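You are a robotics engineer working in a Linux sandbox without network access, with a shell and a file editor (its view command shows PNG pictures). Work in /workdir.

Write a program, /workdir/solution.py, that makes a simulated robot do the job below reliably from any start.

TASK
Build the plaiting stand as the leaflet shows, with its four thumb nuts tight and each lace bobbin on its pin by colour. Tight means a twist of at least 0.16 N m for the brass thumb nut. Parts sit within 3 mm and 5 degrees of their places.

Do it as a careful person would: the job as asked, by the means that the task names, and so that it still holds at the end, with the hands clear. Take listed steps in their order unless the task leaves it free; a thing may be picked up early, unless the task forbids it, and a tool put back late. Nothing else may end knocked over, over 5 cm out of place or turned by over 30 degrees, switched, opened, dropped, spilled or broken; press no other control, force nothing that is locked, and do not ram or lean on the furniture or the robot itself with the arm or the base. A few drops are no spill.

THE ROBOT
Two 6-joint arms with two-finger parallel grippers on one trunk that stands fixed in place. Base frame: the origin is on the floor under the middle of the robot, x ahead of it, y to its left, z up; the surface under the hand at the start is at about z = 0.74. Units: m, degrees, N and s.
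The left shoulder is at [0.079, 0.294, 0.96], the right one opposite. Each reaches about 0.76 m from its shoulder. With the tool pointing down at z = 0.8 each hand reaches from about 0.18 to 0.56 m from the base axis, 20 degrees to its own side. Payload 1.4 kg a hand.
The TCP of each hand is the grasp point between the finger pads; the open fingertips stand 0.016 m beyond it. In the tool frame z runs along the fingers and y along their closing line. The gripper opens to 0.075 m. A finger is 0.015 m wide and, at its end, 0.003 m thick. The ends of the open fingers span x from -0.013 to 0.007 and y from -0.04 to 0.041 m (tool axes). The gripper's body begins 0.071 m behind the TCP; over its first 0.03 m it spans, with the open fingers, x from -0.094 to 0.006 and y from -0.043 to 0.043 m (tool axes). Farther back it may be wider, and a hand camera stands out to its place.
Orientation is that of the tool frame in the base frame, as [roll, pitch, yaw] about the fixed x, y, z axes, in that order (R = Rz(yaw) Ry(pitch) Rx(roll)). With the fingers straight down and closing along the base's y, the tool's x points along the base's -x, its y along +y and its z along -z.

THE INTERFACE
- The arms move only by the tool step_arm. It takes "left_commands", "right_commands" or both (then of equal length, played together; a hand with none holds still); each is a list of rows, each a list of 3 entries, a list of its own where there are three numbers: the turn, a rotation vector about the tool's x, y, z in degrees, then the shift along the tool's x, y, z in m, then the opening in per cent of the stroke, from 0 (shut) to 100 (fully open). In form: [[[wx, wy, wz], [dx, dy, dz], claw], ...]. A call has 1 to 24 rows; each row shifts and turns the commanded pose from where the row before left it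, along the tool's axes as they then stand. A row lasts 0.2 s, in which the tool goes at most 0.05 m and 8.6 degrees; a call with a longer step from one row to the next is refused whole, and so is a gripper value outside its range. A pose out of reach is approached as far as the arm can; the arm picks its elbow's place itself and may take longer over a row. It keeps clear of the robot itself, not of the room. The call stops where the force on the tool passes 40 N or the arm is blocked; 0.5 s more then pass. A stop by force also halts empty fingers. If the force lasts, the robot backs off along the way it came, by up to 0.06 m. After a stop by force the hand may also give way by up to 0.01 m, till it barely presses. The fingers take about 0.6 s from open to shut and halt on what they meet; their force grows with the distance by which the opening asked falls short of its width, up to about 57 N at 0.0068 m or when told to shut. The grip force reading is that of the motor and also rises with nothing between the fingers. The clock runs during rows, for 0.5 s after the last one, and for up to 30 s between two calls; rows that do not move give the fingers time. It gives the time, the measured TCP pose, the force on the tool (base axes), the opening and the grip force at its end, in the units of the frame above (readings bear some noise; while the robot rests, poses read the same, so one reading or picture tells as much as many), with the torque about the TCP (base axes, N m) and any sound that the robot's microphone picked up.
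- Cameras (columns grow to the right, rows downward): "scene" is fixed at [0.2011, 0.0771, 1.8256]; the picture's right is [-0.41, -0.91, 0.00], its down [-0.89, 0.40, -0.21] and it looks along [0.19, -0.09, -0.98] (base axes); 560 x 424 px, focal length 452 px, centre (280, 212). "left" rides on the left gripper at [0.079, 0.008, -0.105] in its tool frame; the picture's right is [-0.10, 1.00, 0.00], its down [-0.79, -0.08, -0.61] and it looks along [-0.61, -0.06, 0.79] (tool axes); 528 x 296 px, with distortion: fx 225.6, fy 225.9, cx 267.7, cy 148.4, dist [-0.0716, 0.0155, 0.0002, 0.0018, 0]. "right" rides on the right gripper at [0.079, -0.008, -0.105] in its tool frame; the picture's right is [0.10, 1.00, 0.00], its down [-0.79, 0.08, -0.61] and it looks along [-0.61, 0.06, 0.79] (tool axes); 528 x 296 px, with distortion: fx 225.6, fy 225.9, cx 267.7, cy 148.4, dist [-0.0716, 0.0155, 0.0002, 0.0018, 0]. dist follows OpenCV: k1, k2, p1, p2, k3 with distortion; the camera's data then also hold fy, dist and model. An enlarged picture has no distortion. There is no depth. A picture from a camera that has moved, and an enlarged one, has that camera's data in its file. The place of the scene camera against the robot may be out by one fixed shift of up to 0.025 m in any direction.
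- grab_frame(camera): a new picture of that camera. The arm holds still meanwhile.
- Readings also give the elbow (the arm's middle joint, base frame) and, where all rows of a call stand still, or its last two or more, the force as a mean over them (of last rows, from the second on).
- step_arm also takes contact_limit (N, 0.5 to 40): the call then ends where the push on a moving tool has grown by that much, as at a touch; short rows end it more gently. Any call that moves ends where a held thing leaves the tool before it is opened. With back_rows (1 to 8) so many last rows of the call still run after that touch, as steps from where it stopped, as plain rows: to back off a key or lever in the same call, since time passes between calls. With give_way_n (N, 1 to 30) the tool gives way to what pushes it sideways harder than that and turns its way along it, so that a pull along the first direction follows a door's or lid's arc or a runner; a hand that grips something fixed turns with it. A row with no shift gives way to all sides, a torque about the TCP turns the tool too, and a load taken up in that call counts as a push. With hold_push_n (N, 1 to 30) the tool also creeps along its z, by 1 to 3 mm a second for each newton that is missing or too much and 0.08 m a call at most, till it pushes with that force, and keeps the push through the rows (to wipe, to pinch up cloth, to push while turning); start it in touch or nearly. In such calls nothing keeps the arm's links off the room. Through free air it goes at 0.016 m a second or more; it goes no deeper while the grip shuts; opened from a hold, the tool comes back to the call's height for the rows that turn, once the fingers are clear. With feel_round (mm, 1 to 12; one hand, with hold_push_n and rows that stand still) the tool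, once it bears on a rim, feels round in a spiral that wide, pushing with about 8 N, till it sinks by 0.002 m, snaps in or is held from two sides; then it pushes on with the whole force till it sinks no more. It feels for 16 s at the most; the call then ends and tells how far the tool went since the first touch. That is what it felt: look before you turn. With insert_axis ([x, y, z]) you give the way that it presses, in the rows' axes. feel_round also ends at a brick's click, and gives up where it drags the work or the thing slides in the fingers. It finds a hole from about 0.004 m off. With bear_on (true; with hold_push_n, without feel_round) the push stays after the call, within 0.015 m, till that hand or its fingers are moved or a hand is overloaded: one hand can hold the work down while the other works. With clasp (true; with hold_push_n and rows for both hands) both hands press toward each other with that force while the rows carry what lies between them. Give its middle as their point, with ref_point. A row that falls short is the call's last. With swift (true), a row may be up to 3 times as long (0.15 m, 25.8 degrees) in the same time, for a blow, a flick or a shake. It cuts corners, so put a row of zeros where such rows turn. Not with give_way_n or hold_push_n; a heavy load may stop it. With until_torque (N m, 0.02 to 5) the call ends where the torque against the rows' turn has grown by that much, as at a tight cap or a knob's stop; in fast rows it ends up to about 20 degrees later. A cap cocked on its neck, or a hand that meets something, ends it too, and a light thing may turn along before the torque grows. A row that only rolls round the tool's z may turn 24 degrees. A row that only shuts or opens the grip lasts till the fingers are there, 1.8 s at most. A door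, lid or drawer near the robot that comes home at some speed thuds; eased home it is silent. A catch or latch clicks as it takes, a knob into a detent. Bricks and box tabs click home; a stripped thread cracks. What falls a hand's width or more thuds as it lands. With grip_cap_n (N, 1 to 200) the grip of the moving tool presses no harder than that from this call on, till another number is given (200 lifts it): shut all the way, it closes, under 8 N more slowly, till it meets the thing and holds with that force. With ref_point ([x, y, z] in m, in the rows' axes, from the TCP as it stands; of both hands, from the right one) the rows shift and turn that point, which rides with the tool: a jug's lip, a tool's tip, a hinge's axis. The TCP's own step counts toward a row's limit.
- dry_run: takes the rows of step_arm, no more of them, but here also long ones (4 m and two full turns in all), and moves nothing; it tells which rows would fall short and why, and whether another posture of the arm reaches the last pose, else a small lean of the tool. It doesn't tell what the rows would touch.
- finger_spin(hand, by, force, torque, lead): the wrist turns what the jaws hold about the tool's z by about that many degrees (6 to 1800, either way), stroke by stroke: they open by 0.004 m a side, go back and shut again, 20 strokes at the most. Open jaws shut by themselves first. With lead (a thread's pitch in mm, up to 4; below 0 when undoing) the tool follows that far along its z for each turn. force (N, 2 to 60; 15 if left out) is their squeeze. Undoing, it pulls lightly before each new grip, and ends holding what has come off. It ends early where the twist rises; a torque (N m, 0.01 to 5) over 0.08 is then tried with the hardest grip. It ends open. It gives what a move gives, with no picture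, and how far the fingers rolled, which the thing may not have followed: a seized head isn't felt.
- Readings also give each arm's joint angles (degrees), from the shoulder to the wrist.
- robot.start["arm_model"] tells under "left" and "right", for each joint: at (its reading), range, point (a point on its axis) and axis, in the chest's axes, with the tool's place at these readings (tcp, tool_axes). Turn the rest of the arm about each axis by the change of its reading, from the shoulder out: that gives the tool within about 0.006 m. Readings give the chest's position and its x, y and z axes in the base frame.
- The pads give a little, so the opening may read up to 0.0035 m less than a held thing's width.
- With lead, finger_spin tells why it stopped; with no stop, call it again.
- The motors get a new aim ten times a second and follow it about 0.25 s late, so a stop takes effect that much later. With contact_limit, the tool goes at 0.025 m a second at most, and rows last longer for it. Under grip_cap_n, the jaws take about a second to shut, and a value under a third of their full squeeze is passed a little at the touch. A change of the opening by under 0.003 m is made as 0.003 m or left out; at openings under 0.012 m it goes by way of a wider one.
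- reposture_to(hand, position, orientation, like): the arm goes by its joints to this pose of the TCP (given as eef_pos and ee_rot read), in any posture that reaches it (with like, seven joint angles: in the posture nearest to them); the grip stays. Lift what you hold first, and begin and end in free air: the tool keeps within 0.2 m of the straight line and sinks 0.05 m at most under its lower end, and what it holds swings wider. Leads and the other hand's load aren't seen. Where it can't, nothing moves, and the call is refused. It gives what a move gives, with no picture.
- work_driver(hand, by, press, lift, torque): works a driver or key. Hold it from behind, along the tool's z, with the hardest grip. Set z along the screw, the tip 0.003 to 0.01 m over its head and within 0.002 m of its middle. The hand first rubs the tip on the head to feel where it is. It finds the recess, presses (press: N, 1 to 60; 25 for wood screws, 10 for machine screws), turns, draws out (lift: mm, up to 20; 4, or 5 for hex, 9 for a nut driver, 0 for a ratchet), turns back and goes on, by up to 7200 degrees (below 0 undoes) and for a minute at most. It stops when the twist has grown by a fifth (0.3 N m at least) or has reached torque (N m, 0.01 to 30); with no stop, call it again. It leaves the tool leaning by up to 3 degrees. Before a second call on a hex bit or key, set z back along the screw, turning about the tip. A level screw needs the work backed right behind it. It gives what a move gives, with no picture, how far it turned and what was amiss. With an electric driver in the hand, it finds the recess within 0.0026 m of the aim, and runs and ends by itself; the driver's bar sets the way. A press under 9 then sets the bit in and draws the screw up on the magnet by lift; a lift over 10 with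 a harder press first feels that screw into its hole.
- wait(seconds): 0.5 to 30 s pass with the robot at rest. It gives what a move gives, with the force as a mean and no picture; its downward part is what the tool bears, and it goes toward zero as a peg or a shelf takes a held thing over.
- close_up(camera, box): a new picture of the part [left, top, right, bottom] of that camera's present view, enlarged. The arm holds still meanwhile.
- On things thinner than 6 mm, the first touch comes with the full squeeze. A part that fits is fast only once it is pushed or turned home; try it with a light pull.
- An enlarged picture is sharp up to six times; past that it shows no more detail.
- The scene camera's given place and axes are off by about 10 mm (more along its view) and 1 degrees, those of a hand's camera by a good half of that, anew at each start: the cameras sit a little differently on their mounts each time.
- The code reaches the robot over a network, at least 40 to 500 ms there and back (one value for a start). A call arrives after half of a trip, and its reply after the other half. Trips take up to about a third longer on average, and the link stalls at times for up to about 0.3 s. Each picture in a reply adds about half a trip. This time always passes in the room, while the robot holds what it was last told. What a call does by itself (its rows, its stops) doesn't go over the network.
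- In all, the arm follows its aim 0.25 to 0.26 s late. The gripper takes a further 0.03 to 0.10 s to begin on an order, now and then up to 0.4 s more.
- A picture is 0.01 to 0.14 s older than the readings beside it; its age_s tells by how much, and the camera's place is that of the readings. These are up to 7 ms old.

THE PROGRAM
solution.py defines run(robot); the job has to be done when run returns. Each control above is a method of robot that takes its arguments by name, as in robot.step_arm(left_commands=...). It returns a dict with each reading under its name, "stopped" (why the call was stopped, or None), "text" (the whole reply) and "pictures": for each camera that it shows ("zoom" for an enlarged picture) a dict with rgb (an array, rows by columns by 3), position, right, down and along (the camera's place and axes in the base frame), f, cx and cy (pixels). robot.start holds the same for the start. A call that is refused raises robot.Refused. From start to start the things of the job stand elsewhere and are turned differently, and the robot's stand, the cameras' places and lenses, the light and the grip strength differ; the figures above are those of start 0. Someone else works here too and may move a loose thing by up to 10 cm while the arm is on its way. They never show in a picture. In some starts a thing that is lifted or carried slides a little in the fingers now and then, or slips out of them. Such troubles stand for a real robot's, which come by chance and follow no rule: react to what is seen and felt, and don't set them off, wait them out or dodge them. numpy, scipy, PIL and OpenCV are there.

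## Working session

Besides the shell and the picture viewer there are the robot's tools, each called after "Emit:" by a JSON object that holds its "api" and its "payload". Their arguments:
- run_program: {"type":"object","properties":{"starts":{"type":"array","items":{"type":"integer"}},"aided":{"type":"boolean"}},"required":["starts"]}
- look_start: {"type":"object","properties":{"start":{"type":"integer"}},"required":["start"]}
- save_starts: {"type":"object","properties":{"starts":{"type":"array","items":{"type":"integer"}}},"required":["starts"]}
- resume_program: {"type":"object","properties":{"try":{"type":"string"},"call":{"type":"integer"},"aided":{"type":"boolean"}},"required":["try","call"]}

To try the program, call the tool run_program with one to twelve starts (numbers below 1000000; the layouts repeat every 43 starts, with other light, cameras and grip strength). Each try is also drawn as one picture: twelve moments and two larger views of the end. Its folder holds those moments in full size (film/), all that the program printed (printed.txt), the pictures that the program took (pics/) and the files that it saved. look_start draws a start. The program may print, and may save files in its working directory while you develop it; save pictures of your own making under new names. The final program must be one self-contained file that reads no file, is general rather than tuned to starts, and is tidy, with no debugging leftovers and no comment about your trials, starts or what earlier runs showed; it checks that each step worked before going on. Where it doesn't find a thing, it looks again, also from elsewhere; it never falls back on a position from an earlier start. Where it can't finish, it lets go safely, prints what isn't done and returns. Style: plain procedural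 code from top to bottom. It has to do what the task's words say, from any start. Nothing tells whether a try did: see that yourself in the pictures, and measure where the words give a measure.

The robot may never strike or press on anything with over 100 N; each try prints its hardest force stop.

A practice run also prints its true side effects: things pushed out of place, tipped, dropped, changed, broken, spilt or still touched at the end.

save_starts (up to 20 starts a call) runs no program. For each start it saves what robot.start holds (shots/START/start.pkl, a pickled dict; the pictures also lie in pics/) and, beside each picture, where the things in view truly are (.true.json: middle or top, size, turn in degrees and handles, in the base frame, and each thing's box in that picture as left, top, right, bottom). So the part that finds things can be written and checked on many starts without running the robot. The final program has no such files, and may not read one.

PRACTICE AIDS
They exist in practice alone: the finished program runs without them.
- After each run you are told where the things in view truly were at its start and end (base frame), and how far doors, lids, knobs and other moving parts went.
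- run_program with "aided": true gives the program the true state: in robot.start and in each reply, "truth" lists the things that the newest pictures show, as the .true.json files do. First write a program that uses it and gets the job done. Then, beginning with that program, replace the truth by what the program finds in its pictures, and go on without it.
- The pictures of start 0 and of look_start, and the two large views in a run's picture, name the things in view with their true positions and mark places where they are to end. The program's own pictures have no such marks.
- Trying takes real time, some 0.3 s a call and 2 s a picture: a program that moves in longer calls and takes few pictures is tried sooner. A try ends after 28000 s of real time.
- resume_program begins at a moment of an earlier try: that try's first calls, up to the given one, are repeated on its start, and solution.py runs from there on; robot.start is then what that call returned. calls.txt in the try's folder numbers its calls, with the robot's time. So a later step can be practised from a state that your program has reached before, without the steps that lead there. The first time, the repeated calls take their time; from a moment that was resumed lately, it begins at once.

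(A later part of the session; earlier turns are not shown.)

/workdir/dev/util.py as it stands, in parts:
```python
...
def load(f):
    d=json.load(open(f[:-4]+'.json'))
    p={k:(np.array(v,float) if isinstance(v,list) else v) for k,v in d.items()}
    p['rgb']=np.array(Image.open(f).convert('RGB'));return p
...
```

```bash
cd /workdir; ls; ls src src/exp dev runs; wc -l src/*.py src/exp/*.py; cat src/a_base.py
```

```text
dev
pics
runs
shots
solution.py
src
start0
dev:
__pycache__
an1.py
an2.py
kin.py
kin0.py
mont.py
mot.py
plot.py
sol.py
util.py
vis.py

runs:
002_start1
003_start1
004_start1
005_start0
005_start1
005_start13
006_start13
006_start17
006_start9
007_start17
007_start19
008_start19
009_start17

src:
a_base.py
b_vision.py
build.py
c_shapes.py
d_calib.py
dbg.py
exp

src/exp:
photo.py
  239 src/a_base.py
  246 src/b_vision.py
   12 src/build.py
   26 src/c_shapes.py
   79 src/d_calib.py
   15 src/dbg.py
   52 src/exp/photo.py
  669 total
"""Builds the plaiting stand: weights, legs, top, thumb nuts, lace guide and bobbins.

Every part is found by fitting its outline to the hand cameras' pictures. The arms are first
calibrated on the stand's foot. While one hand sets a part, the other watches from the side.
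Poses are 4 x 4 matrices in the base frame; shapes are written in millimetres.
"""
import itertools
from types import SimpleNamespace as Record

import cv2
import numpy as np
from scipy.optimize import least_squares
from scipy.spatial import ConvexHull
from scipy.spatial.transform import Rotation

MM = 0.001
DEG = np.pi / 180
UP = np.array([0.0, 0.0, 1.0])
DOWN = np.diag([-1.0, 1.0, -1.0])
SIDE = {"left": 1.0, "right": -1.0}
OTHER = {"left": "right", "right": "left"}

S = Record()    # what is known of the stand and the loose parts
ARM = {}        # what is known of each arm


class Trouble(Exception):
    """A step did not work."""


# ---------------------------------------------------------------- poses

def pose(R=np.eye(3), p=(0, 0, 0)):
    T = np.eye(4)
    T[:3, :3], T[:3, 3] = R, p
    return T


def shift(x=0.0, y=0.0, z=0.0):
    return pose(p=(x, y, z))


def rx(a):
    c, s = np.cos(a * DEG), np.sin(a * DEG)
    return np.array([[1, 0, 0], [0, c, -s], [0, s, c]])


def ry(a):
    c, s = np.cos(a * DEG), np.sin(a * DEG)
    return np.array([[c, 0, s], [0, 1, 0], [-s, 0, c]])


def rz(a):
    c, s = np.cos(a * DEG), np.sin(a * DEG)
    return np.array([[c, -s, 0], [s, c, 0], [0, 0, 1]])


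def turn(w):
    return cv2.Rodrigues(np.array(w, float))[0]


def rotvec(R):
    return Rotation.from_matrix(R).as_rotvec()


def inv(T):
    return pose(T[:3, :3].T, -T[:3, :3].T @ T[:3, 3])


def act(T, P):
    return np.asarray(P, float) @ T[:3, :3].T + T[:3, 3]


def nudge(T, d):
    """T shifted by d[:3] and turned by d[3:] about its own origin, in base axes."""
    return pose(turn(d[3:]) @ T[:3, :3], T[:3, 3] + d[:3])


def gap(A, B):
    """The nudge that takes B to A."""
    return np.r_[A[:3, 3] - B[:3, 3], rotvec(A[:3, :3] @ B[:3, :3].T)]


def length(v):
    return float(np.linalg.norm(v))


def heading(v):
    return np.arctan2(v[1], v[0]) / DEG


def lean(T):
    return np.arccos(np.clip(T[2, 2], -1, 1)) / DEG


def tool_pose(p, yaw=0.0, tilt=0.0):
    """Fingers down, then tilted to point away along the heading yaw."""
    return pose(rz(yaw) @ ry(-tilt) @ DOWN, p)


# ---------------------------------------------------------------- kinematics

LIMITS = np.array([[-148, 173], [-88, 118], [22, 175], [-88, 88], [2, 178], [-118, 118.0]])
UPPER_ARM, FOREARM, WRIST, HAND = 0.264, np.array([0.245, 0, 0.06]), 0.074, np.array([0.044, 0, 0.1663])


def chain(hand, q):
    """Elbow, wrist and tool pose for the joint angles q."""
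    s = SIDE[hand]
    R = rz(-s * q[0])
    shoulder = ARM[hand].base + 0.02 * R[:, 0]
    R = R @ ry(q[1])
    elbow = shoulder + UPPER_ARM * R[:, 2]
    R = R @ ry(q[2] - 90)
    wrist = elbow + R @ FOREARM
    R = R @ ry(q[3] - 90)
    p = wrist - WRIST * R[:, 2]
    R = R @ rx(s * (q[4] - 90)) @ rz(s * q[5]) @ DOWN
    return elbow, wrist, pose(R, p + R @ HAND)


def forward(hand, q):
    return chain(hand, q)[2]


def joints(hand, T):
    """Joint angles for the tool pose T; beyond its reach the arm is taken as stretched."""
    s = SIDE[hand]
    w = T[:3, 3] - T[:3, :3] @ HAND - ARM[hand].base
    swing = heading(w)
    M = rz(-swing) @ T[:3, :3] @ DOWN
    pitch = np.arctan2(M[0, 2], M[2, 2]) / DEG
    roll = -np.arcsin(np.clip(M[1, 2], -1, 1)) / DEG
    spin = heading((ry(pitch) @ rx(roll)).T @ M[:, 0])
    r = np.hypot(w[0], w[1]) - 0.02 + WRIST * np.sin(pitch * DEG)
    z = w[2] + WRIST * np.cos(pitch * DEG)
    a, b, d = UPPER_ARM, length(FOREARM), max(np.hypot(r, z), 0.02)
    q2 = (np.arctan2(r, z) - np.arccos(np.clip((a * a + d * d - b * b) / (2 * a * d), -1, 1))) / DEG
    q3 = 180 - np.arccos(np.clip((a * a + b * b - d * d) / (2 * a * b), -1, 1)) / DEG + heading(FOREARM[[0, 2]])
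    return np.array([-s * swing, q2, q3, pitch - q2 - q3 + 180, 90 + s * roll, s * spin])


def room(hand, T):
    """Degrees left to the nearest joint limit at the tool pose T; below zero out of reach."""
    q = joints(hand, T) - ARM[hand].offset
    return min((q - LIMITS[:, 0]).min(), (LIMITS[:, 1] - q).min())


def bearing(hand, p):
    return heading(np.asarray(p)[:2] - ARM[hand].base[:2])


# ---------------------------------------------------------------- moving the arms

STICTION = np.array([0.15, 0.5, 0.3, 0.2, 0.15, 0.2])   # degrees by which each joint trails its aim
STROKE = 0.075


def note(reply):
    """Takes over the readings of a reply."""
    S.reply = reply
    for hand, arm in ARM.items():
        R = Rotation.from_euler("xyz", reply[hand + "_ee_rot"], degrees=True).as_matrix()
        arm.read = joints(hand, pose(R, reply[hand + "_eef_pos"]))
        arm.gap = reply[hand + "_finger_gap"]
    return reply


def tool(hand):
    return forward(hand, ARM[hand].read + ARM[hand].offset)


def camera(hand):
    return tool(hand) @ ARM[hand].mount


def row(A, B, opening):
    D = inv(A) @ B
    return [(rotvec(D[:3, :3]) / DEG).tolist(), D[:3, 3].tolist(), float(np.clip(100 * opening / STROKE, 0, 100))]


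def drive(hand, path, opening=None, **options):
    """Plays tool poses as rows, each joint led by its stiction. Returns why it stopped, if it did."""
    arm = ARM[hand]
    if opening is not None:
        arm.opening = opening
    last, aims, way = arm.read, [], np.zeros(6)
    for T in path:
        q = joints(hand, T) - arm.offset
        step = q - last
        if np.abs(step).max() > 1e-6:
            way = np.clip(step / (0.1 * np.abs(step).max() + 0.02), -1, 1)
        aims.append(q + STICTION * way)
        last = q
    rows, before = [], forward(hand, arm.aim)
    for q in aims:
        for T in line(before, forward(hand, q), 0.048, 8.3):
            rows.append(row(before, T, arm.opening))
            before = T
    for first in range(0, len(rows), 24):
        stopped = note(S.robot.step_arm(**{hand + "_commands": rows[first:first + 24]}, **options))["stopped"]
        if stopped:
            print("   stop:", hand, stopped)  #DBG
            arm.aim = arm.read.copy()
            return stopped
    aim = aims[-1] + 0.3 * np.abs(way) * (arm.read + STICTION * way - aims[-1])
    arm.aim = np.clip(aim, arm.read - STICTION - 0.6, arm.read + STICTION + 0.6)
    return None


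def line(A, B, step=0.045, twist=8.0):
    d = gap(B, A)
    n = int(max(1, np.ceil(length(d[:3]) / step), np.ceil(length(d[3:]) / (twist * DEG))))
    return [nudge(A, d * k / n) for k in range(1, n + 1)]


def eased(A, B, step=0.04, twist=7.0):
    """A straight way whose last rows slow down."""
    path = line(A, B, step, twist)
    before = path[-2] if len(path) > 1 else A
    return path[:-1] + [nudge(before, gap(B, before) * 0.7), B]


def stand_still(hand, rows=1, opening=None, **options):
    arm = ARM[hand]
    if opening is not None:
        arm.opening = opening
    still = [row(np.eye(4), np.eye(4), arm.opening)] * rows
    return note(S.robot.step_arm(**{hand + "_commands": still}, **options))


def settle(hand, goal, across=1.0 * MM, upright=2.0 * MM, tries=5, point=np.zeros(3)):
    """Repeats a small move until the point of the tool is near enough to where goal puts it."""
    for _ in range(tries):
        miss = act(tool(hand), point) - act(goal, point)
        if length(miss[:2]) < across and abs(miss[2]) < upright and length(gap(tool(hand), goal)[3:]) < 1.2 * DEG:
            return True
        drive(hand, [goal])
    return False
```

```bash
cd /workdir/src; cat b_vision.py c_shapes.py
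```

```text
# ---------------------------------------------------------------- shapes
# A shape is a list of pieces (form, weight, numbers). Pieces with a weight are looked for as edges
# in pictures; rods, boxes and hulls are solid, and hide what lies behind them.

def ring(r, z, x=0, y=0, w=1.0):
    return [("ring", w, x * MM, y * MM, z * MM, r * MM)]


def rod(r, z0, z1, x=0, y=0, w=1.0):
    return [("rod", w, x * MM, y * MM, z0 * MM, z1 * MM, r * MM)]


def edge(a, b, w=1.0):
    return [("edge", w, np.array(a) * MM, np.array(b) * MM)]


def frame(hx, hy, z, x=0, y=0, w=1.0):
    c = [(x + hx, y + hy, z), (x - hx, y + hy, z), (x - hx, y - hy, z), (x + hx, y - hy, z)]
    return sum((edge(c[i], c[i - 1], w) for i in range(4)), [])


def box(hx, hy, z0, z1, x=0, y=0):
    return [("box", 0, x * MM, y * MM, z0 * MM, z1 * MM, hx * MM, hy * MM)]


def hull(points):
    return [("hull", 0, np.unique(ConvexHull(np.array(points) * MM).equations.round(6), axis=0))]


def outline(shape, eye, step):
    """Points along the shape's edges as seen from eye, with their directions and weights."""
    P, D, W = [], [], []
    for form, w, *a in shape:
        if not w:
            continue
        if form == "ring":
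            x, y, z, r = a
            n = max(8, int(2 * np.pi * r / step))
            t = (np.arange(n) + 0.5) * 2 * np.pi / n
            P.append(np.column_stack([x + r * np.cos(t), y + r * np.sin(t), np.full(n, z)]))
            D.append(np.column_stack([-np.sin(t), np.cos(t), 0 * t]))
        elif form == "edge":
            span = a[1] - a[0]
            n = max(1, int(length(span) / step))
            P.append(a[0] + np.outer(np.arange(1, n + 1) / (n + 1), span))
            D.append(np.tile(span / length(span), (n, 1)))
        else:
            x, y, z0, z1, r = a
            v = eye - [x, y, z0]
            n = max(1, int((z1 - z0) * length(v[:2]) / length(v) / step))
            t = np.arctan2(v[1], v[0]) + np.repeat([-1, 1], n) * np.arccos(r / max(r, length(v[:2])))
            z = np.tile(z0 + (z1 - z0) * np.arange(1, n + 1) / (n + 1), 2)
            P.append(np.column_stack([x + r * np.cos(t), y + r * np.sin(t), z]))
            D.append(np.tile(UP, (2 * n, 1)))
        W.append(np.full(len(P[-1]), w))
    return np.vstack(P), np.vstack(D), np.concatenate(W)


def hidden(shape, eye, P, grow):
    """Which of the points P the shape's solids, grown a little, hide from eye."""
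    out = np.zeros(len(P), bool)
    d = eye - P + 1e-9
    for form, _, *a in shape:
        if form == "hull":
            rate = d @ a[0][:, :3].T
            t = (grow - a[0][:, 3] - P @ a[0][:, :3].T) / rate
            lo, hi = np.where(rate < 0, t, 0).max(1), np.where(rate > 0, t, 1).min(1)
        elif form in ("rod", "box"):
            q = P - [a[0], a[1], 0]
            ends = [((a[2] - grow - q[:, 2]) / d[:, 2], (a[3] + grow - q[:, 2]) / d[:, 2])]
            if form == "box":
                ends += [((-a[4 + k] - grow - q[:, k]) / d[:, k], (a[4 + k] + grow - q[:, k]) / d[:, k]) for k in (0, 1)]
            else:
                flat = (d[:, :2] ** 2).sum(1)
                mid = -(q[:, :2] * d[:, :2]).sum(1) / flat
                half = np.sqrt(np.maximum(mid ** 2 - ((q[:, :2] ** 2).sum(1) - (a[4] + grow) ** 2) / flat, 0))
                ends.append((mid - half, mid + half))
            lo, hi = np.min(ends, 1).max(0), np.max(ends, 1).min(0)
        else:
            continue
        out |= np.minimum(hi, 1) > np.maximum(lo, 0)
    return out


# ---------------------------------------------------------------- pictures and edge fitting

def snap(hand, target, width):
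    """An enlarged picture that shows about width metres round the point target."""
    arm = ARM[hand]
    p = act(inv(camera(hand)), target)
    xy = p[:2] / max(p[2], 0.02)
    lens = S.robot.start["pictures"][hand]
    r2 = min(xy @ xy, 2.0)
    middle = xy * (1 + lens["dist"][0] * r2 + lens["dist"][1] * r2 * r2) * lens["f"] + [lens["cx"], lens["cy"]]
    size = np.array(lens["rgb"].shape[1::-1], float)
    half = size / 2 * np.clip(width / max(p[2], 0.02) * lens["f"] / size[0], 1 / 6, 1)
    middle = np.clip(middle, half, size - half)
    corners = np.round(np.r_[middle - half, middle + half]).astype(int).tolist()
    got = S.robot.close_up(camera=hand, box=corners)["pictures"]["zoom"]
    hands = [(gripper(ARM[h].gap), tool(h)) for h in ARM]
    return Record(img=got["rgb"].astype(np.float32), f=got["f"], c=np.array([got["cx"], got["cy"]]) - 0.5,
                  hand=hand, read=arm.read.copy(), eye=camera(hand), hands=hands, fields={})


def pixels(pic, P):
    Q = act(inv(pic.eye), P)
    return Q[..., :2] / np.maximum(Q[..., 2:], 1e-3) * pic.f + pic.c


def inside(pic, uv, rim=3):
    return ((uv > rim) & (uv < np.array(pic.img.shape[1::-1]) - 1 - rim)).all(-1)


def sample(img, uv):
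    flat = np.asarray(uv, np.float32).reshape(-1, 2)
    padded = np.vstack([flat, np.zeros((-len(flat) % 256, 2), np.float32)])
    out = cv2.remap(img, padded.reshape(-1, 256, 2), None, cv2.INTER_LINEAR, borderMode=cv2.BORDER_REPLICATE)
    return out.reshape(len(padded), -1)[:len(flat)].reshape(*uv.shape[:-1], -1)


def unhidden(pic, X, others):
    ok = np.ones(len(X), bool)
    for shape, T in others:
        back = inv(T)
        ok[ok] = ~hidden(shape, act(back, pic.eye[:3, 3]), act(back, X[ok]), 0.7 * MM)
    return ok


def visible(shape, T, pic, spacing, others, rim=3):
    """The shape's edge points that the picture shows: places, pixels, normals and weights."""
    eye = act(inv(T), pic.eye[:3, 3])
    P, D, W = outline(shape, eye, spacing * length(eye) / pic.f)
    X = act(T, P)
    uv = pixels(pic, X)
    ok = inside(pic, uv, rim)
    ok[ok] = ~hidden(shape, eye, P[ok], -0.15 * MM)
    ok[ok] = unhidden(pic, X[ok], others)
    t = pixels(pic, X[ok] + 1e-4 * D[ok] @ T[:3, :3].T) - uv[ok]
    n = np.column_stack([-t[:, 1], t[:, 0]]) / (np.linalg.norm(t, axis=1)[:, None] + 1e-9)
    return X[ok], uv[ok], n, W[ok]


def edge_field(pic, blur):
    """Local edge direction as a doubled angle, of about unit size on clear edges."""
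    if blur not in pic.fields:
        g = cv2.GaussianBlur(pic.img, (0, 0), 0.8)
        gx, gy = cv2.Sobel(g, -1, 1, 0) / 8, cv2.Sobel(g, -1, 0, 1) / 8
        xx, yy, xy = (gx * gx).sum(2), (gy * gy).sum(2), (gx * gy).sum(2)
        F = np.dstack([xx - yy, 2 * xy]) / (xx + yy + (1.5 + 0.03 * g.mean(2)) ** 2)[..., None]
        F = cv2.GaussianBlur(F, (0, 0), blur) * np.sqrt(1 + 0.4 * blur ** 2)
        F /= np.maximum(1, np.linalg.norm(F, axis=2))[..., None]
        F[[0, -1]] = F[:, [0, -1]] = 0
        pic.fields[blur] = F.astype(np.float32)
    return pic.fields[blur]


def grid(half, step, a=(1, 0, 0), b=(0, 1, 0)):
    k = np.arange(-int(half / step), int(half / step) + 1) * step
    return (k[:, None, None] * np.array(a, float) + k[None, :, None] * np.array(b, float)).reshape(-1, 3)


def scan(shape, T, pic, shifts, blur, others=(), spacing=6):
    """How well the outline lies on the picture's edges, for each shift of the pose T."""
    X, _, n, W = visible(shape, T, pic, spacing, others, -20)
    if len(X) < 8:
        return np.zeros(len(shifts))
    want = np.column_stack([n[:, 0] ** 2 - n[:, 1] ** 2, 2 * n[:, 0] * n[:, 1]]) * (W / W.sum())[:, None]
    Q = act(inv(pic.eye), X).astype(np.float32)[None] + (shifts @ pic.eye[:3, :3]).astype(np.float32)[:, None]
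    got = sample(edge_field(pic, blur), Q[..., :2] / Q[..., 2:] * np.float32(pic.f) + pic.c.astype(np.float32))
    return got.reshape(len(shifts), -1) @ want.ravel().astype(np.float32)


def find_edges(pic, uv, n, reach):
    """For each point: how far along its normal the best edge lies, and how clear that is."""
    k = np.arange(-int(reach) - 3, int(reach) + 4)
    along = np.array([-1.5, 0, 1.5])[:, None] * np.column_stack([n[:, 1], -n[:, 0]])[:, None, None]
    P = sample(pic.img, uv[:, None, None] + k[:, None, None] * n[:, None, None] + along).mean(2)
    g = np.linalg.norm(2 * (P[:, 3:-1] - P[:, 1:-3]) + P[:, 4:] - P[:, :-4], axis=2) / 8
    k, a, b, c = k[3:-3], g[:, :-2], g[:, 1:-1], g[:, 2:]
    score = np.where((b >= a) & (b > c), np.sqrt(b) * np.exp(-(k / reach) ** 2), 0)
    i, j = np.arange(len(uv)), score.argmax(1)
    a, b, c = a[i, j], b[i, j], c[i, j]
    clear = b * b / (b * b + (1.5 + 0.02 * P.mean((1, 2))) ** 2)
    return k[j] + np.clip(0.5 * (a - c) / np.minimum(a - 2 * b + c, -1e-6), -0.5, 0.5), clear * (score[i, j] > 0)


def fit(shape, T, pics, doubt, reaches=(6, 4, 3, 2), others=(), prior=None):
    """Moves the pose T till the outline lies on the pictures' edges.

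    doubt is how far, in mm and degrees along and about the base axes, the pose may be from prior.
    Returns the pose and the share of the outline that was found."""
    prior = T if prior is None else prior
    trust = np.diag((np.asarray(doubt) * np.repeat([MM, DEG], 3)) ** -2.0)
    for reach in reaches:
        J, miss, weight, total = [], [], [], 0.0
        for pic in pics:
            X, uv, n, W = visible(shape, T, pic, 4, list(others) + pic.hands)
            if len(X):
                off, clear = find_edges(pic, uv, n, reach)
                Q = act(inv(pic.eye), X)
                g = np.column_stack([n, -(n * Q[:, :2]).sum(1) / Q[:, 2]]) * (pic.f / Q[:, 2:]) @ pic.eye[:3, :3].T
                J.append(np.hstack([g, np.cross(X - T[:3, 3], g)]))
                miss.append(off)
                weight.append(W * clear)
                total += W.sum()
        if total < 8:
            return T, 0.0
        J, miss, weight, d = np.vstack(J), np.concatenate(miss), np.concatenate(weight), np.zeros(6)
        pull = trust @ gap(prior, T)
        for scale in np.maximum(reach / np.array([1, 1.5, 2, 3, 3]), 1.0):
            w = weight / (1 + ((miss - J @ d) / scale) ** 2) ** 2 / (1.5 * scale) ** 2
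            d = np.linalg.solve(J.T @ (J * w[:, None]) + trust, J.T @ (w * miss) + pull)
        T = nudge(T, d)
    return T, float(weight @ np.exp(-0.5 * (miss - J @ d) ** 2) / total)


def peaks(scores, shifts, count, apart):
    """The best shifts that lie at least apart from each other."""
    scores, out = scores.copy(), []
    for _ in range(count):
        i = scores.argmax()
        if scores[i] <= 0:
            break
        out.append((float(scores[i]), shifts[i]))
        scores[np.linalg.norm(shifts - shifts[i], axis=1) < apart] = 0
    return out


def locate(shape, T, pics, doubt, reach, others=()):
    """Searches reach metres round the pose T across the first picture, then fits in all."""
    pic = pics[0]
    ray = T[:3, 3] - pic.eye[:3, 3]
    pixel = length(ray) / pic.f
    a = np.cross(ray, pic.eye[:3, 1])
    a /= length(a)
    blur = 2.0 if reach < 50 * pixel else 3.0
    shifts = grid(reach, max(blur * pixel, reach / 30), a, np.cross(ray, a) / length(ray))
    scores = scan(shape, T, pic, shifts, blur, list(others) + pic.hands)
    best = T, 0.0
    for score, d in peaks(scores, shifts, 3, 6 * pixel):
        if score > 0.7 * scores.max():
            got = fit(shape, shift(*d) @ T, pics, doubt, (10, 7, 5, 3, 2, 2), others)
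            best = max(best, got, key=lambda g: g[1])
    return best


# ---------------------------------------------------------------- the gripper and the parts

FINGER = [(16, -8, 7, 3), (-2, -20, 7, 8), (-30, -46, 7, 21), (-62, -94, 7, 24)]   # z, x from and to, thickness
FINGER_HULLS = [hull([(x, y, z) for z, x0, x1, t in FINGER[i:i + 2] for x in (x0, x1) for y in (0, t)])[0][2]
                for i in range(len(FINGER) - 1)]
BODY = box(52, 50, -101, -60, -43) + rod(32, -200, -101, -44)


def gripper(opening):
    shape = list(BODY)
    for side, planes in itertools.product((1, -1), FINGER_HULLS):
        moved = planes * [1, side, 1, 1]
        moved[:, 3] -= planes[:, 1] * opening / 2
        shape.append(("hull", 0, moved))
    return shape


CORNERS = [(34, 34), (-34, 34), (-34, -34), (34, -34)]
PINS = [(72 * np.cos(a * DEG), 72 * np.sin(a * DEG)) for a in np.arange(22.5, 360, 45)]
FOOT_Z = 0.779
BARE_FOOT = (frame(74.7, 74.7, -0.3, w=0.5) + box(75, 75, -22, -0.3) + rod(3.5, 0, 36, w=0.5)
             + sum((frame(6.4, 6.4, 0, x, y) for x, y in CORNERS), []))
LABEL = frame(8, 35, 0, -63)
FOOT = BARE_FOOT + LABEL
```

```bash
cd /workdir/src; cat d_calib.py dbg.py build.py exp/photo.py
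```

```text
# ---------------------------------------------------------------- calibrating the arms on the foot

def begin(robot):
    S.robot = robot
    for hand in SIDE:
        base = np.array(robot.start["arm_model"][hand]["point"][0]) * [1, 1, 0] + robot.start["chest position"]
        ARM[hand] = Record(base=base, offset=np.zeros(6), opening=STROKE, part=None, views=[])
    note(robot.start)
    for hand, arm in ARM.items():
        lens = robot.start["pictures"][hand]
        u, _, v = np.linalg.svd(np.column_stack([lens["right"], lens["down"], lens["along"]]))
        arm.mount = arm.given_mount = inv(tool(hand)) @ pose(u @ v, lens["position"])
        arm.aim = arm.read.copy()


def adjust():
    """Joint offsets, camera mounts and the foot's place that best explain all views of the foot."""
    spread = np.r_[np.tile([1, 1.5, 2.5, 2.5, 2, 3, 4 * MM, 4 * MM, 4 * MM, 0.5 * DEG, 0.5 * DEG, 0.5 * DEG], 2),
                   0.1, 0.1, 1.0]

    def unpack(x):
        x = x * spread
        for hand, own in zip(SIDE, (x[:12], x[12:24])):
            ARM[hand].offset = own[:6]
            ARM[hand].mount = ARM[hand].given_mount @ nudge(np.eye(4), own[6:])
        return nudge(S.foot, np.r_[x[24:26], 0, 0, 0, x[26]])

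    def misses(x):
        foot = unpack(x)
        seen = [gap(forward(hand, read + arm.offset) @ arm.mount @ X, foot) / np.repeat([MM, 0.2 * DEG], 3)
                for hand, arm in ARM.items() for read, X in arm.views]
        return np.concatenate([x] + [m / np.sqrt(np.sqrt(1 + m @ m / 12)) for m in seen])

    S.foot = unpack(least_squares(misses, np.zeros(27), max_nfev=15).x)


def view_pose(hand, target, yaw, tilt, distance, rise=14.0):
    """A tool pose whose camera sees target from distance, rise degrees clear of the fingertips."""
    T = tool_pose(np.zeros(3), yaw, tilt)
    eye = T @ ARM[hand].mount
    ray = eye[:3, :3] @ [0, -np.sin(rise * DEG), np.cos(rise * DEG)]
    return shift(*(target - distance * ray - eye[:3, 3])) @ T


def search_foot(pic):
    """The foot's pose in a wide picture, if it is there."""
    found = []
    centre = pic.eye[:3, 3] + pic.eye[:3, :3] @ [0, -0.2, 1] * 0.3
    for x, y, yaw, z in itertools.product((-0.07, 0.07), (-0.14, 0, 0.14), range(0, 90, 6), (-0.015, 0.015)):
        T, shifts = pose(rz(yaw), (centre[0] + x, centre[1] + y, FOOT_Z + z)), grid(0.07, 0.005)
        scores = scan(BARE_FOOT, T, pic, shifts, 3.0, spacing=7)
        found.append((scores.max(), shift(*shifts[scores.argmax()]) @ T))
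    best = None, 0.0
    for _, T in sorted(found, key=lambda f: -f[0])[:8]:
        T, _ = fit(BARE_FOOT, T, [pic], [20, 20, 20, 4, 4, 6], (10, 8, 6, 4, 3))
        for quarter in range(4):
            got = fit(FOOT, T @ pose(rz(90 * quarter)), [pic], [20, 20, 20, 4, 4, 6], (4, 3, 2))
            best = max(best, got, key=lambda g: g[1])
    print("search_foot", best[1])  #DBG
    return best[0] if best[1] > 0.7 else None


def view_foot(hand, reach, width):
    """Fits the foot in a new picture and, if it is clear, adds that view to the calibration."""
    pic = snap(hand, S.foot[:3, 3], width)
    best = S.foot, 0.0
    for yaw, far in itertools.product((0, -5, 5), (0, -0.05, 0.05)):
        start = nudge(S.foot, np.r_[(S.foot[:3, 3] - pic.eye[:3, 3]) * far, 0, 0, yaw * DEG])
        best = max(best, locate(FOOT, start, [pic], [20, 20, 20, 5, 5, 5], reach), key=lambda g: g[1])
        if best[1] > 0.85:
            break
    print("view_foot", hand, round(best[1], 2), np.round(gap(best[0], S.foot) / np.repeat([MM, DEG], 3), 1))  #DBG
    show("foot", [pic], [(FOOT, best[0])])  #DBG
    if best[1] > 0.75:
        ARM[hand].views.append((pic.read, inv(pic.eye) @ best[0]))
        adjust()
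    return best[1] > 0.75
import os, pickle, time  #DBG
np.set_printoptions(precision=4, suppress=True, linewidth=200)  #DBG
SHOWN = [0]  #DBG
def overlay(pic, items, others=(), scale=1):  #DBG
    im = cv2.resize(np.clip(pic.img, 0, 255).astype(np.uint8), None, fx=scale, fy=scale, interpolation=cv2.INTER_CUBIC)  #DBG
    for k, (m, T) in enumerate(items):  #DBG
        rest = [it for j, it in enumerate(items) if j != k]  #DBG
        for u, v in visible(m, T, pic, 5, rest + list(others) + pic.hands)[1]:  #DBG
            cv2.circle(im, (int(((u + .5) * scale - .5) * 16), int(((v + .5) * scale - .5) * 16)), 8, [(0, 255, 255), (255, 0, 255), (0, 255, 0)][k % 3], -1, cv2.LINE_AA, 4)  #DBG
    return im  #DBG
def show(tag, pics, items, others=()):  #DBG
    os.makedirs("dbg", exist_ok=True); SHOWN[0] += 1  #DBG
    cv2.imwrite(f"dbg/{SHOWN[0]:03d}_{tag}.jpg", np.hstack([overlay(p, items, others) for p in pics])[..., ::-1], [cv2.IMWRITE_JPEG_QUALITY, 90])  #DBG
    pickle.dump(dict(pics=[{**vars(p), "img": p.img.astype(np.uint8), "fields": {}} for p in pics], items=items, others=list(others)), open(f"dbg/{SHOWN[0]:03d}_{tag}.pkl", "wb"))  #DBG
    print(f"   [{SHOWN[0]:03d}_{tag} t={S.reply['time_s']}]")  #DBG
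import sys,glob,os
os.chdir('/workdir/src')
files=sorted(glob.glob('[a-z]_*.py'))
final='final' in sys.argv
src=''.join(open(f).read() for f in files)
extra=[a for a in sys.argv[1:] if a.endswith('.py')]
if final: src=''.join(l for l in src.splitlines(True) if '#DBG' not in l)
else: src+='\n\n'+open('dbg.py').read()+''.join('\n\n'+open(e).read() for e in extra)
compile(src,'solution.py','exec')
open('/workdir/solution.py','w').write(src)
if not final: open('/workdir/dev/sol.py','w').write(src)
print(len(src.splitlines()),'lines')
def go(hand,T,opening=None): drive(hand,eased(tool(hand),T),opening)
def quick_calibrate():
    go('left',tool_pose([0.42,0.08,0.98],-20,10))
    pic=snap('left',act(camera('left'),[0,-0.08,0.3]),0.5)
    T=search_foot(pic)
    S.foot=pose(rz(heading(T[:3,0])),[*T[:2,3],FOOT_Z])
    ARM['left'].views.append((pic.read,inv(pic.eye)@T)); adjust()
    for hand in SIDE:
        for dy,tilt,dist in ((0,15,0.32),(45,5,0.25),(40,30,0.3),(0,30,0.24),(-40,30,0.3),(-45,5,0.25),(0,0,0.22)):
            for extra,more in itertools.product((0,0.04,0.08),(0,10,20)):
                T=view_pose(hand,S.foot[:3,3],bearing(hand,S.foot[:3,3])+dy,tilt+more,dist+extra)
                if room(hand,T)>5 and T[2,3]>(0.86 if hand=='left' else 0.93): break
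            else: continue
            go(hand,T)
            view_foot(hand,0.05 if not ARM[hand].views else 0.02,0.36 if not ARM[hand].views else 0.3)
        go(hand,tool_pose([0.25,0.42*SIDE[hand],0.98]))
    print(S.foot[:3,3],heading(S.foot[:3,0]))
    for hand in SIDE: print(hand,ARM[hand].offset,gap(ARM[hand].mount,ARM[hand].given_mount)/np.repeat([MM,DEG],3))
def run(robot):
    begin(robot)
    quick_calibrate()
    T={}
    for t in robot.start['truth']: T.setdefault(t['name'],[]).append(np.array(t['centre']))
    foot=T['plaiting stand foot'][0]
    def session(name,hand,p,width,views,dist=0.17,rise=18):
        pics=[]
        for dy,tilt in views:
            X=view_pose(hand,p,bearing(hand,p)+dy,tilt,dist,rise)
            if room(hand,X)<3: print('skip',name,dy,tilt); continue
            if not pics: go(hand,pose(tool(hand)[:3,:3],[*tool(hand)[:2,3],0.95])); go(hand,shift(-0.03,0,0.95-X[2,3])@X)
            go(hand,X); print(name,np.round(gap(tool(hand),X)[:3]/MM,1)); pics.append(snap(hand,p,width))
        show(name,pics,[])
    V=((0,0),(35,15),(0,30),(-35,15))
    session('pin','left',foot+[0,0,0.015],0.08,V,0.2,14)
    session('hole','left',foot+[-0.034,0.034,-0.005],0.07,V,0.22,14)
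    session('corner','left',foot+[-0.075,0.075,-0.015],0.10,((0,30),(0,15)),0.22,10)
    top=T['round stand top'][0]
    session('top','left',top,0.26,V,0.24)
    session('toppin','left',top+[-0.066,-0.028,0.0],0.08,V,0.2)
    session('guide','left',T['white lace guide'][0],0.12,V,0.2,14)
    session('nut','left',foot+[-0.115,0.25,-0.024],0.2,V[:1],0.2)
    session('weight','right',T['brass counterweight'][1],0.08,V,0.2,14)
    session('bobbin','right',T['teal lace bobbin'][1],0.08,V,0.2,14)
    session('stud','right',T['stand leg'][1]+[0,0,0.05],0.08,V,0.18)
    session('leg','right',T['stand leg'][1],0.26,((0,30),(-25,35),(25,35)),0.26,10)
    for o in (0.075,0.038,0.02):
        go('right',tool_pose([0.33,-0.1,0.93],0,0),o); stand_still('right',3)
        show('fingers',[snap('right',tool('right')[:3,3],0.3),snap('right',tool('right')[:3,3],0.1)],[])
    for yaw in (0,-45,60):
        go('right',tool_pose([0.33,-0.1,0.9],yaw,0),0.038)
        go('left',view_pose('left',np.array([0.33,-0.1,0.93]),-75,40,0.3,16))
        show('side',[snap('left',tool('right')[:3,3]+[0,0,0.03],0.3)],[])
```

```bash
cd /workdir; cat runs/009_start17/printed.txt | cut -c1-200 | tail -80; ls runs/009_start17/dbg; python3 -c "
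import cv2,glob
for f in sorted(glob.glob('runs/009_start17/dbg/*.jpg')): print(f,cv2.imread(f).shape)"; cat dev/mont.py dev/util.py
```

```text
view_foot left 0.82 [ 0.4  0.8  3.3 -0.6 -0.2  0.1]
   [003_foot t=9.7]
view_foot left 0.82 [-1.1  1.2  0.7  0.  -0.   0.3]
   [004_foot t=13.0]
view_foot left 0.88 [-1.9 -0.4 -0.4 -0.1 -0.3  0.2]
   [005_foot t=16.1]
view_foot left 0.89 [-1.8 -0.2 -0.1  0.1 -0.  -0.2]
   [006_foot t=18.3]
view_foot left 0.87 [-1.2  0.2 -0.1 -0.   0.1 -0.2]
   [007_foot t=21.2]
view_foot right 0.91 [ 5.2  3.4 14.   0.1 -1.8 -2.9]
   [008_foot t=27.2]
view_foot right 0.85 [ 5.4 -5.2  0.4 -0.2 -0.2 -0.2]
   [009_foot t=30.1]
view_foot right 0.85 [ 0.6 -2.1  0.2  0.2 -0.  -0.2]
   [010_foot t=32.9]
view_foot right 0.81 [ 0.3 -2.9  2.6  0.2  0.2 -0.2]
   [011_foot t=36.7]
view_foot right 0.85 [ 1.7 -1.2  0.4 -0.2  0.1 -0.1]
   [012_foot t=39.6]
view_foot right 0.92 [-0.2  1.1 -0.4  0.1 -0.2  0.1]
   [013_foot t=43.3]
[0.4398 0.0667 0.779 ] -0.5526008948586932
left [ 0.2138 -0.2851  1.4001 -0.1846  0.2282 -5.2938] [ 5.7852 -1.1901  2.3339  0.2801 -0.2511  0.2009]
right [-0.5309  0.1739  1.4555  0.2753 -1.7427 -3.1769] [-1.4611 -3.899   5.6701 -0.0507 -0.4528  0.0453]
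pin [3.2 2.5 1.3]
pin [ 2.5  3.3 -2.8]
pin [2.1 3.2 0.1]
pin [1.3 1.7 1.8]
   [014_pin t=59.6]
hole [0.9 0.2 1.7]
hole [ 0.7  0.7 -0.6]
hole [0.4 0.9 1. ]
hole [-0.8  0.2 -0.6]
   [015_hole t=71.2]
corner [ 0.2 -0.7  0.3]
corner [ 0.2 -1.2 -0.4]
   [016_corner t=77.9]
top [-0.6 -0.8  1.7]
top [-0.4 -0.3 -1.6]
top [-0.2  0.6 -0.3]
top [ 0.2 -0.7  0.4]
   [017_top t=89.8]
toppin [ 1.  -1.3  1.6]
toppin [-0.1 -0.3 -1.1]
toppin [0.4 0.3 1. ]
toppin [ 0.4  0.1 -0.8]
   [018_toppin t=101.6]
guide [1.  2.5 1.1]
guide [-0.2 -1.1  0.3]
guide [ 0.4 -0.6  0.6]
guide [-0.7  0.5 -1.5]
   [019_guide t=113.7]
nut [-0.2 -1.   0.2]
   [020_nut t=119.9]
weight [2.  0.5 0.5]
weight [-0.6 -1.2 -0.6]
weight [-0.1 -0.7  0.1]
weight [-0.2 -0.4  0.1]
   [021_weight t=132.0]
bobbin [1.1 0.6 0.5]
bobbin [-0.8  0.6 -1.8]
bobbin [-1.1  0.6 -0. ]
bobbin [ 0.2  0.6 -0.2]
   [022_bobbin t=144.1]
skip stud 0 0
stud [1.3 2.6 2.8]
stud [-3.3 -2.6 -5.6]
skip stud -35 15
   [023_stud t=151.8]
leg [-3.2 -1.2 -1.1]
leg [-0.6 -2.  -0.1]
leg [-2.1 -0.2 -0.3]
   [024_leg t=160.3]
   [025_fingers t=164.4]
   [026_fingers t=167.2]
   [027_fingers t=169.9]
   [028_side t=174.9]
   [029_side t=178.5]
   [030_side t=183.6]
001_foot.jpg
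001_foot.pkl
002_foot.jpg
002_foot.pkl
003_foot.jpg
003_foot.pkl
004_foot.jpg
004_foot.pkl
005_foot.jpg
005_foot.pkl
006_foot.jpg
006_foot.pkl
007_foot.jpg
007_foot.pkl
008_foot.jpg
008_foot.pkl
009_foot.jpg
009_foot.pkl
010_foot.jpg
010_foot.pkl
011_foot.jpg
011_foot.pkl
012_foot.jpg
012_foot.pkl
013_foot.jpg
013_foot.pkl
014_pin.jpg
014_pin.pkl
015_hole.jpg
015_hole.pkl
016_corner.jpg
016_corner.pkl
017_top.jpg
017_top.pkl
018_toppin.jpg
018_toppin.pkl
019_guide.jpg
019_guide.pkl
020_nut.jpg
020_nut.pkl
021_weight.jpg
021_weight.pkl
022_bobbin.jpg
022_bobbin.pkl
023_stud.jpg
023_stud.pkl
024_leg.jpg
024_leg.pkl
025_fingers.jpg
025_fingers.pkl
026_fingers.jpg
026_fingers.pkl
027_fingers.jpg
027_fingers.pkl
028_side.jpg
028_side.pkl
029_side.jpg
029_side.pkl
030_side.jpg
030_side.pkl
runs/009_start17/dbg/001_foot.jpg (296, 528, 3)
runs/009_start17/dbg/002_foot.jpg (296, 528, 3)
runs/009_start17/dbg/003_foot.jpg (296, 528, 3)
runs/009_start17/dbg/004_foot.jpg (296, 528, 3)
runs/009_start17/dbg/005_foot.jpg (296, 528, 3)
runs/009_start17/dbg/006_foot.jpg (296, 528, 3)
runs/009_start17/dbg/007_foot.jpg (296, 528, 3)
runs/009_start17/dbg/008_foot.jpg (296, 528, 3)
runs/009_start17/dbg/009_foot.jpg (296, 528, 3)
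runs/009_start17/dbg/010_foot.jpg (296, 528, 3)
runs/009_start17/dbg/011_foot.jpg (296, 528, 3)
runs/009_start17/dbg/012_foot.jpg (296, 528, 3)
runs/009_start17/dbg/013_foot.jpg (296, 528, 3)
runs/009_start17/dbg/014_pin.jpg (296, 2112, 3)
runs/009_start17/dbg/015_hole.jpg (296, 2112, 3)
runs/009_start17/dbg/016_corner.jpg (296, 1056, 3)
runs/009_start17/dbg/017_top.jpg (296, 2112, 3)
runs/009_start17/dbg/018_toppin.jpg (296, 2112, 3)
runs/009_start17/dbg/019_guide.jpg (296, 2112, 3)
runs/009_start17/dbg/020_nut.jpg (296, 528, 3)
runs/009_start17/dbg/021_weight.jpg (296, 2112, 3)
runs/009_start17/dbg/022_bobbin.jpg (296, 2112, 3)
runs/009_start17/dbg/023_stud.jpg (296, 1056, 3)
runs/009_start17/dbg/024_leg.jpg (296, 1584, 3)
runs/009_start17/dbg/025_fingers.jpg (296, 1056, 3)
runs/009_start17/dbg/026_fingers.jpg (296, 1056, 3)
runs/009_start17/dbg/027_fingers.jpg (296, 1056, 3)
runs/009_start17/dbg/028_side.jpg (296, 528, 3)
runs/009_start17/dbg/029_side.jpg (296, 528, 3)
runs/009_start17/dbg/030_side.jpg (296, 528, 3)
import sys,glob
from PIL import Image, ImageDraw
def mont(fs,out,cols=3,scale=1.0):
    ims=[Image.open(f).convert('RGB') for f in fs]
    w=int(max(i.width for i in ims)*scale);h=int(max(i.height for i in ims)*scale)
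    W=Image.new('RGB',(w*cols,h*((len(ims)+cols-1)//cols)))
    for j,(i,f) in enumerate(zip(ims,fs)):
        if scale!=1: i=i.resize((int(i.width*scale),int(i.height*scale)),Image.LANCZOS)
        ImageDraw.Draw(i).text((2,2),'/'.join(f.split('/')[-3::2]) if '/pics/' in f else '/'.join(f.split('/')[-2:]),fill=(255,255,0))
        W.paste(i,((j%cols)*w,(j//cols)*h))
    W.save(out)
if __name__=='__main__':
    mont(sys.argv[4:],sys.argv[1],int(sys.argv[2]),float(sys.argv[3]))
import json,numpy as np,cv2
from PIL import Image
np.set_printoptions(precision=4,suppress=True,linewidth=200)
def load(f):
    d=json.load(open(f[:-4]+'.json'))
    p={k:(np.array(v,float) if isinstance(v,list) else v) for k,v in d.items()}
    p['rgb']=np.array(Image.open(f).convert('RGB'));return p
def save(f,im): Image.fromarray(im).save(f)
```

```bash
cd /workdir; cat > dev/sheet.py <<'E'
import sys,pickle,cv2,numpy as np
def sheet(out,files,cols=3,scale=1.0):
    ims=[]
    for f in files:
        for p in pickle.load(open(f,'rb'))['pics']: ims.append(cv2.resize(p['img'],None,fx=scale,fy=scale,interpolation=cv2.INTER_CUBIC))
    while len(ims)%cols: ims.append(0*ims[0])
    cv2.imwrite(out,np.vstack([np.hstack(ims[i:i+cols]) for i in range(0,len(ims),cols)])[...,::-1])
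if __name__=='__main__': sheet(sys.argv[1],sys.argv[4:],int(sys.argv[2]),float(sys.argv[3]))
E
D=runs/009_start17/dbg; python3 dev/sheet.py /tmp/a.png 3 1 $D/014_pin.pkl $D/015_hole.pkl $D/016_corner.pkl $D/023_stud.pkl; python3 dev/sheet.py /tmp/b.png 3 1 $D/017_top.pkl $D/018_toppin.pkl $D/019_guide.pkl; python3 dev/sheet.py /tmp/c.png 3 1 $D/020_nut.pkl $D/021_weight.pkl $D/022_bobbin.pkl $D/024_leg.pkl;  python3 dev/sheet.py /tmp/d.png 3 1 $D/02[5-9]*.pkl $D/030*.pkl
```

```text
(no output)
```

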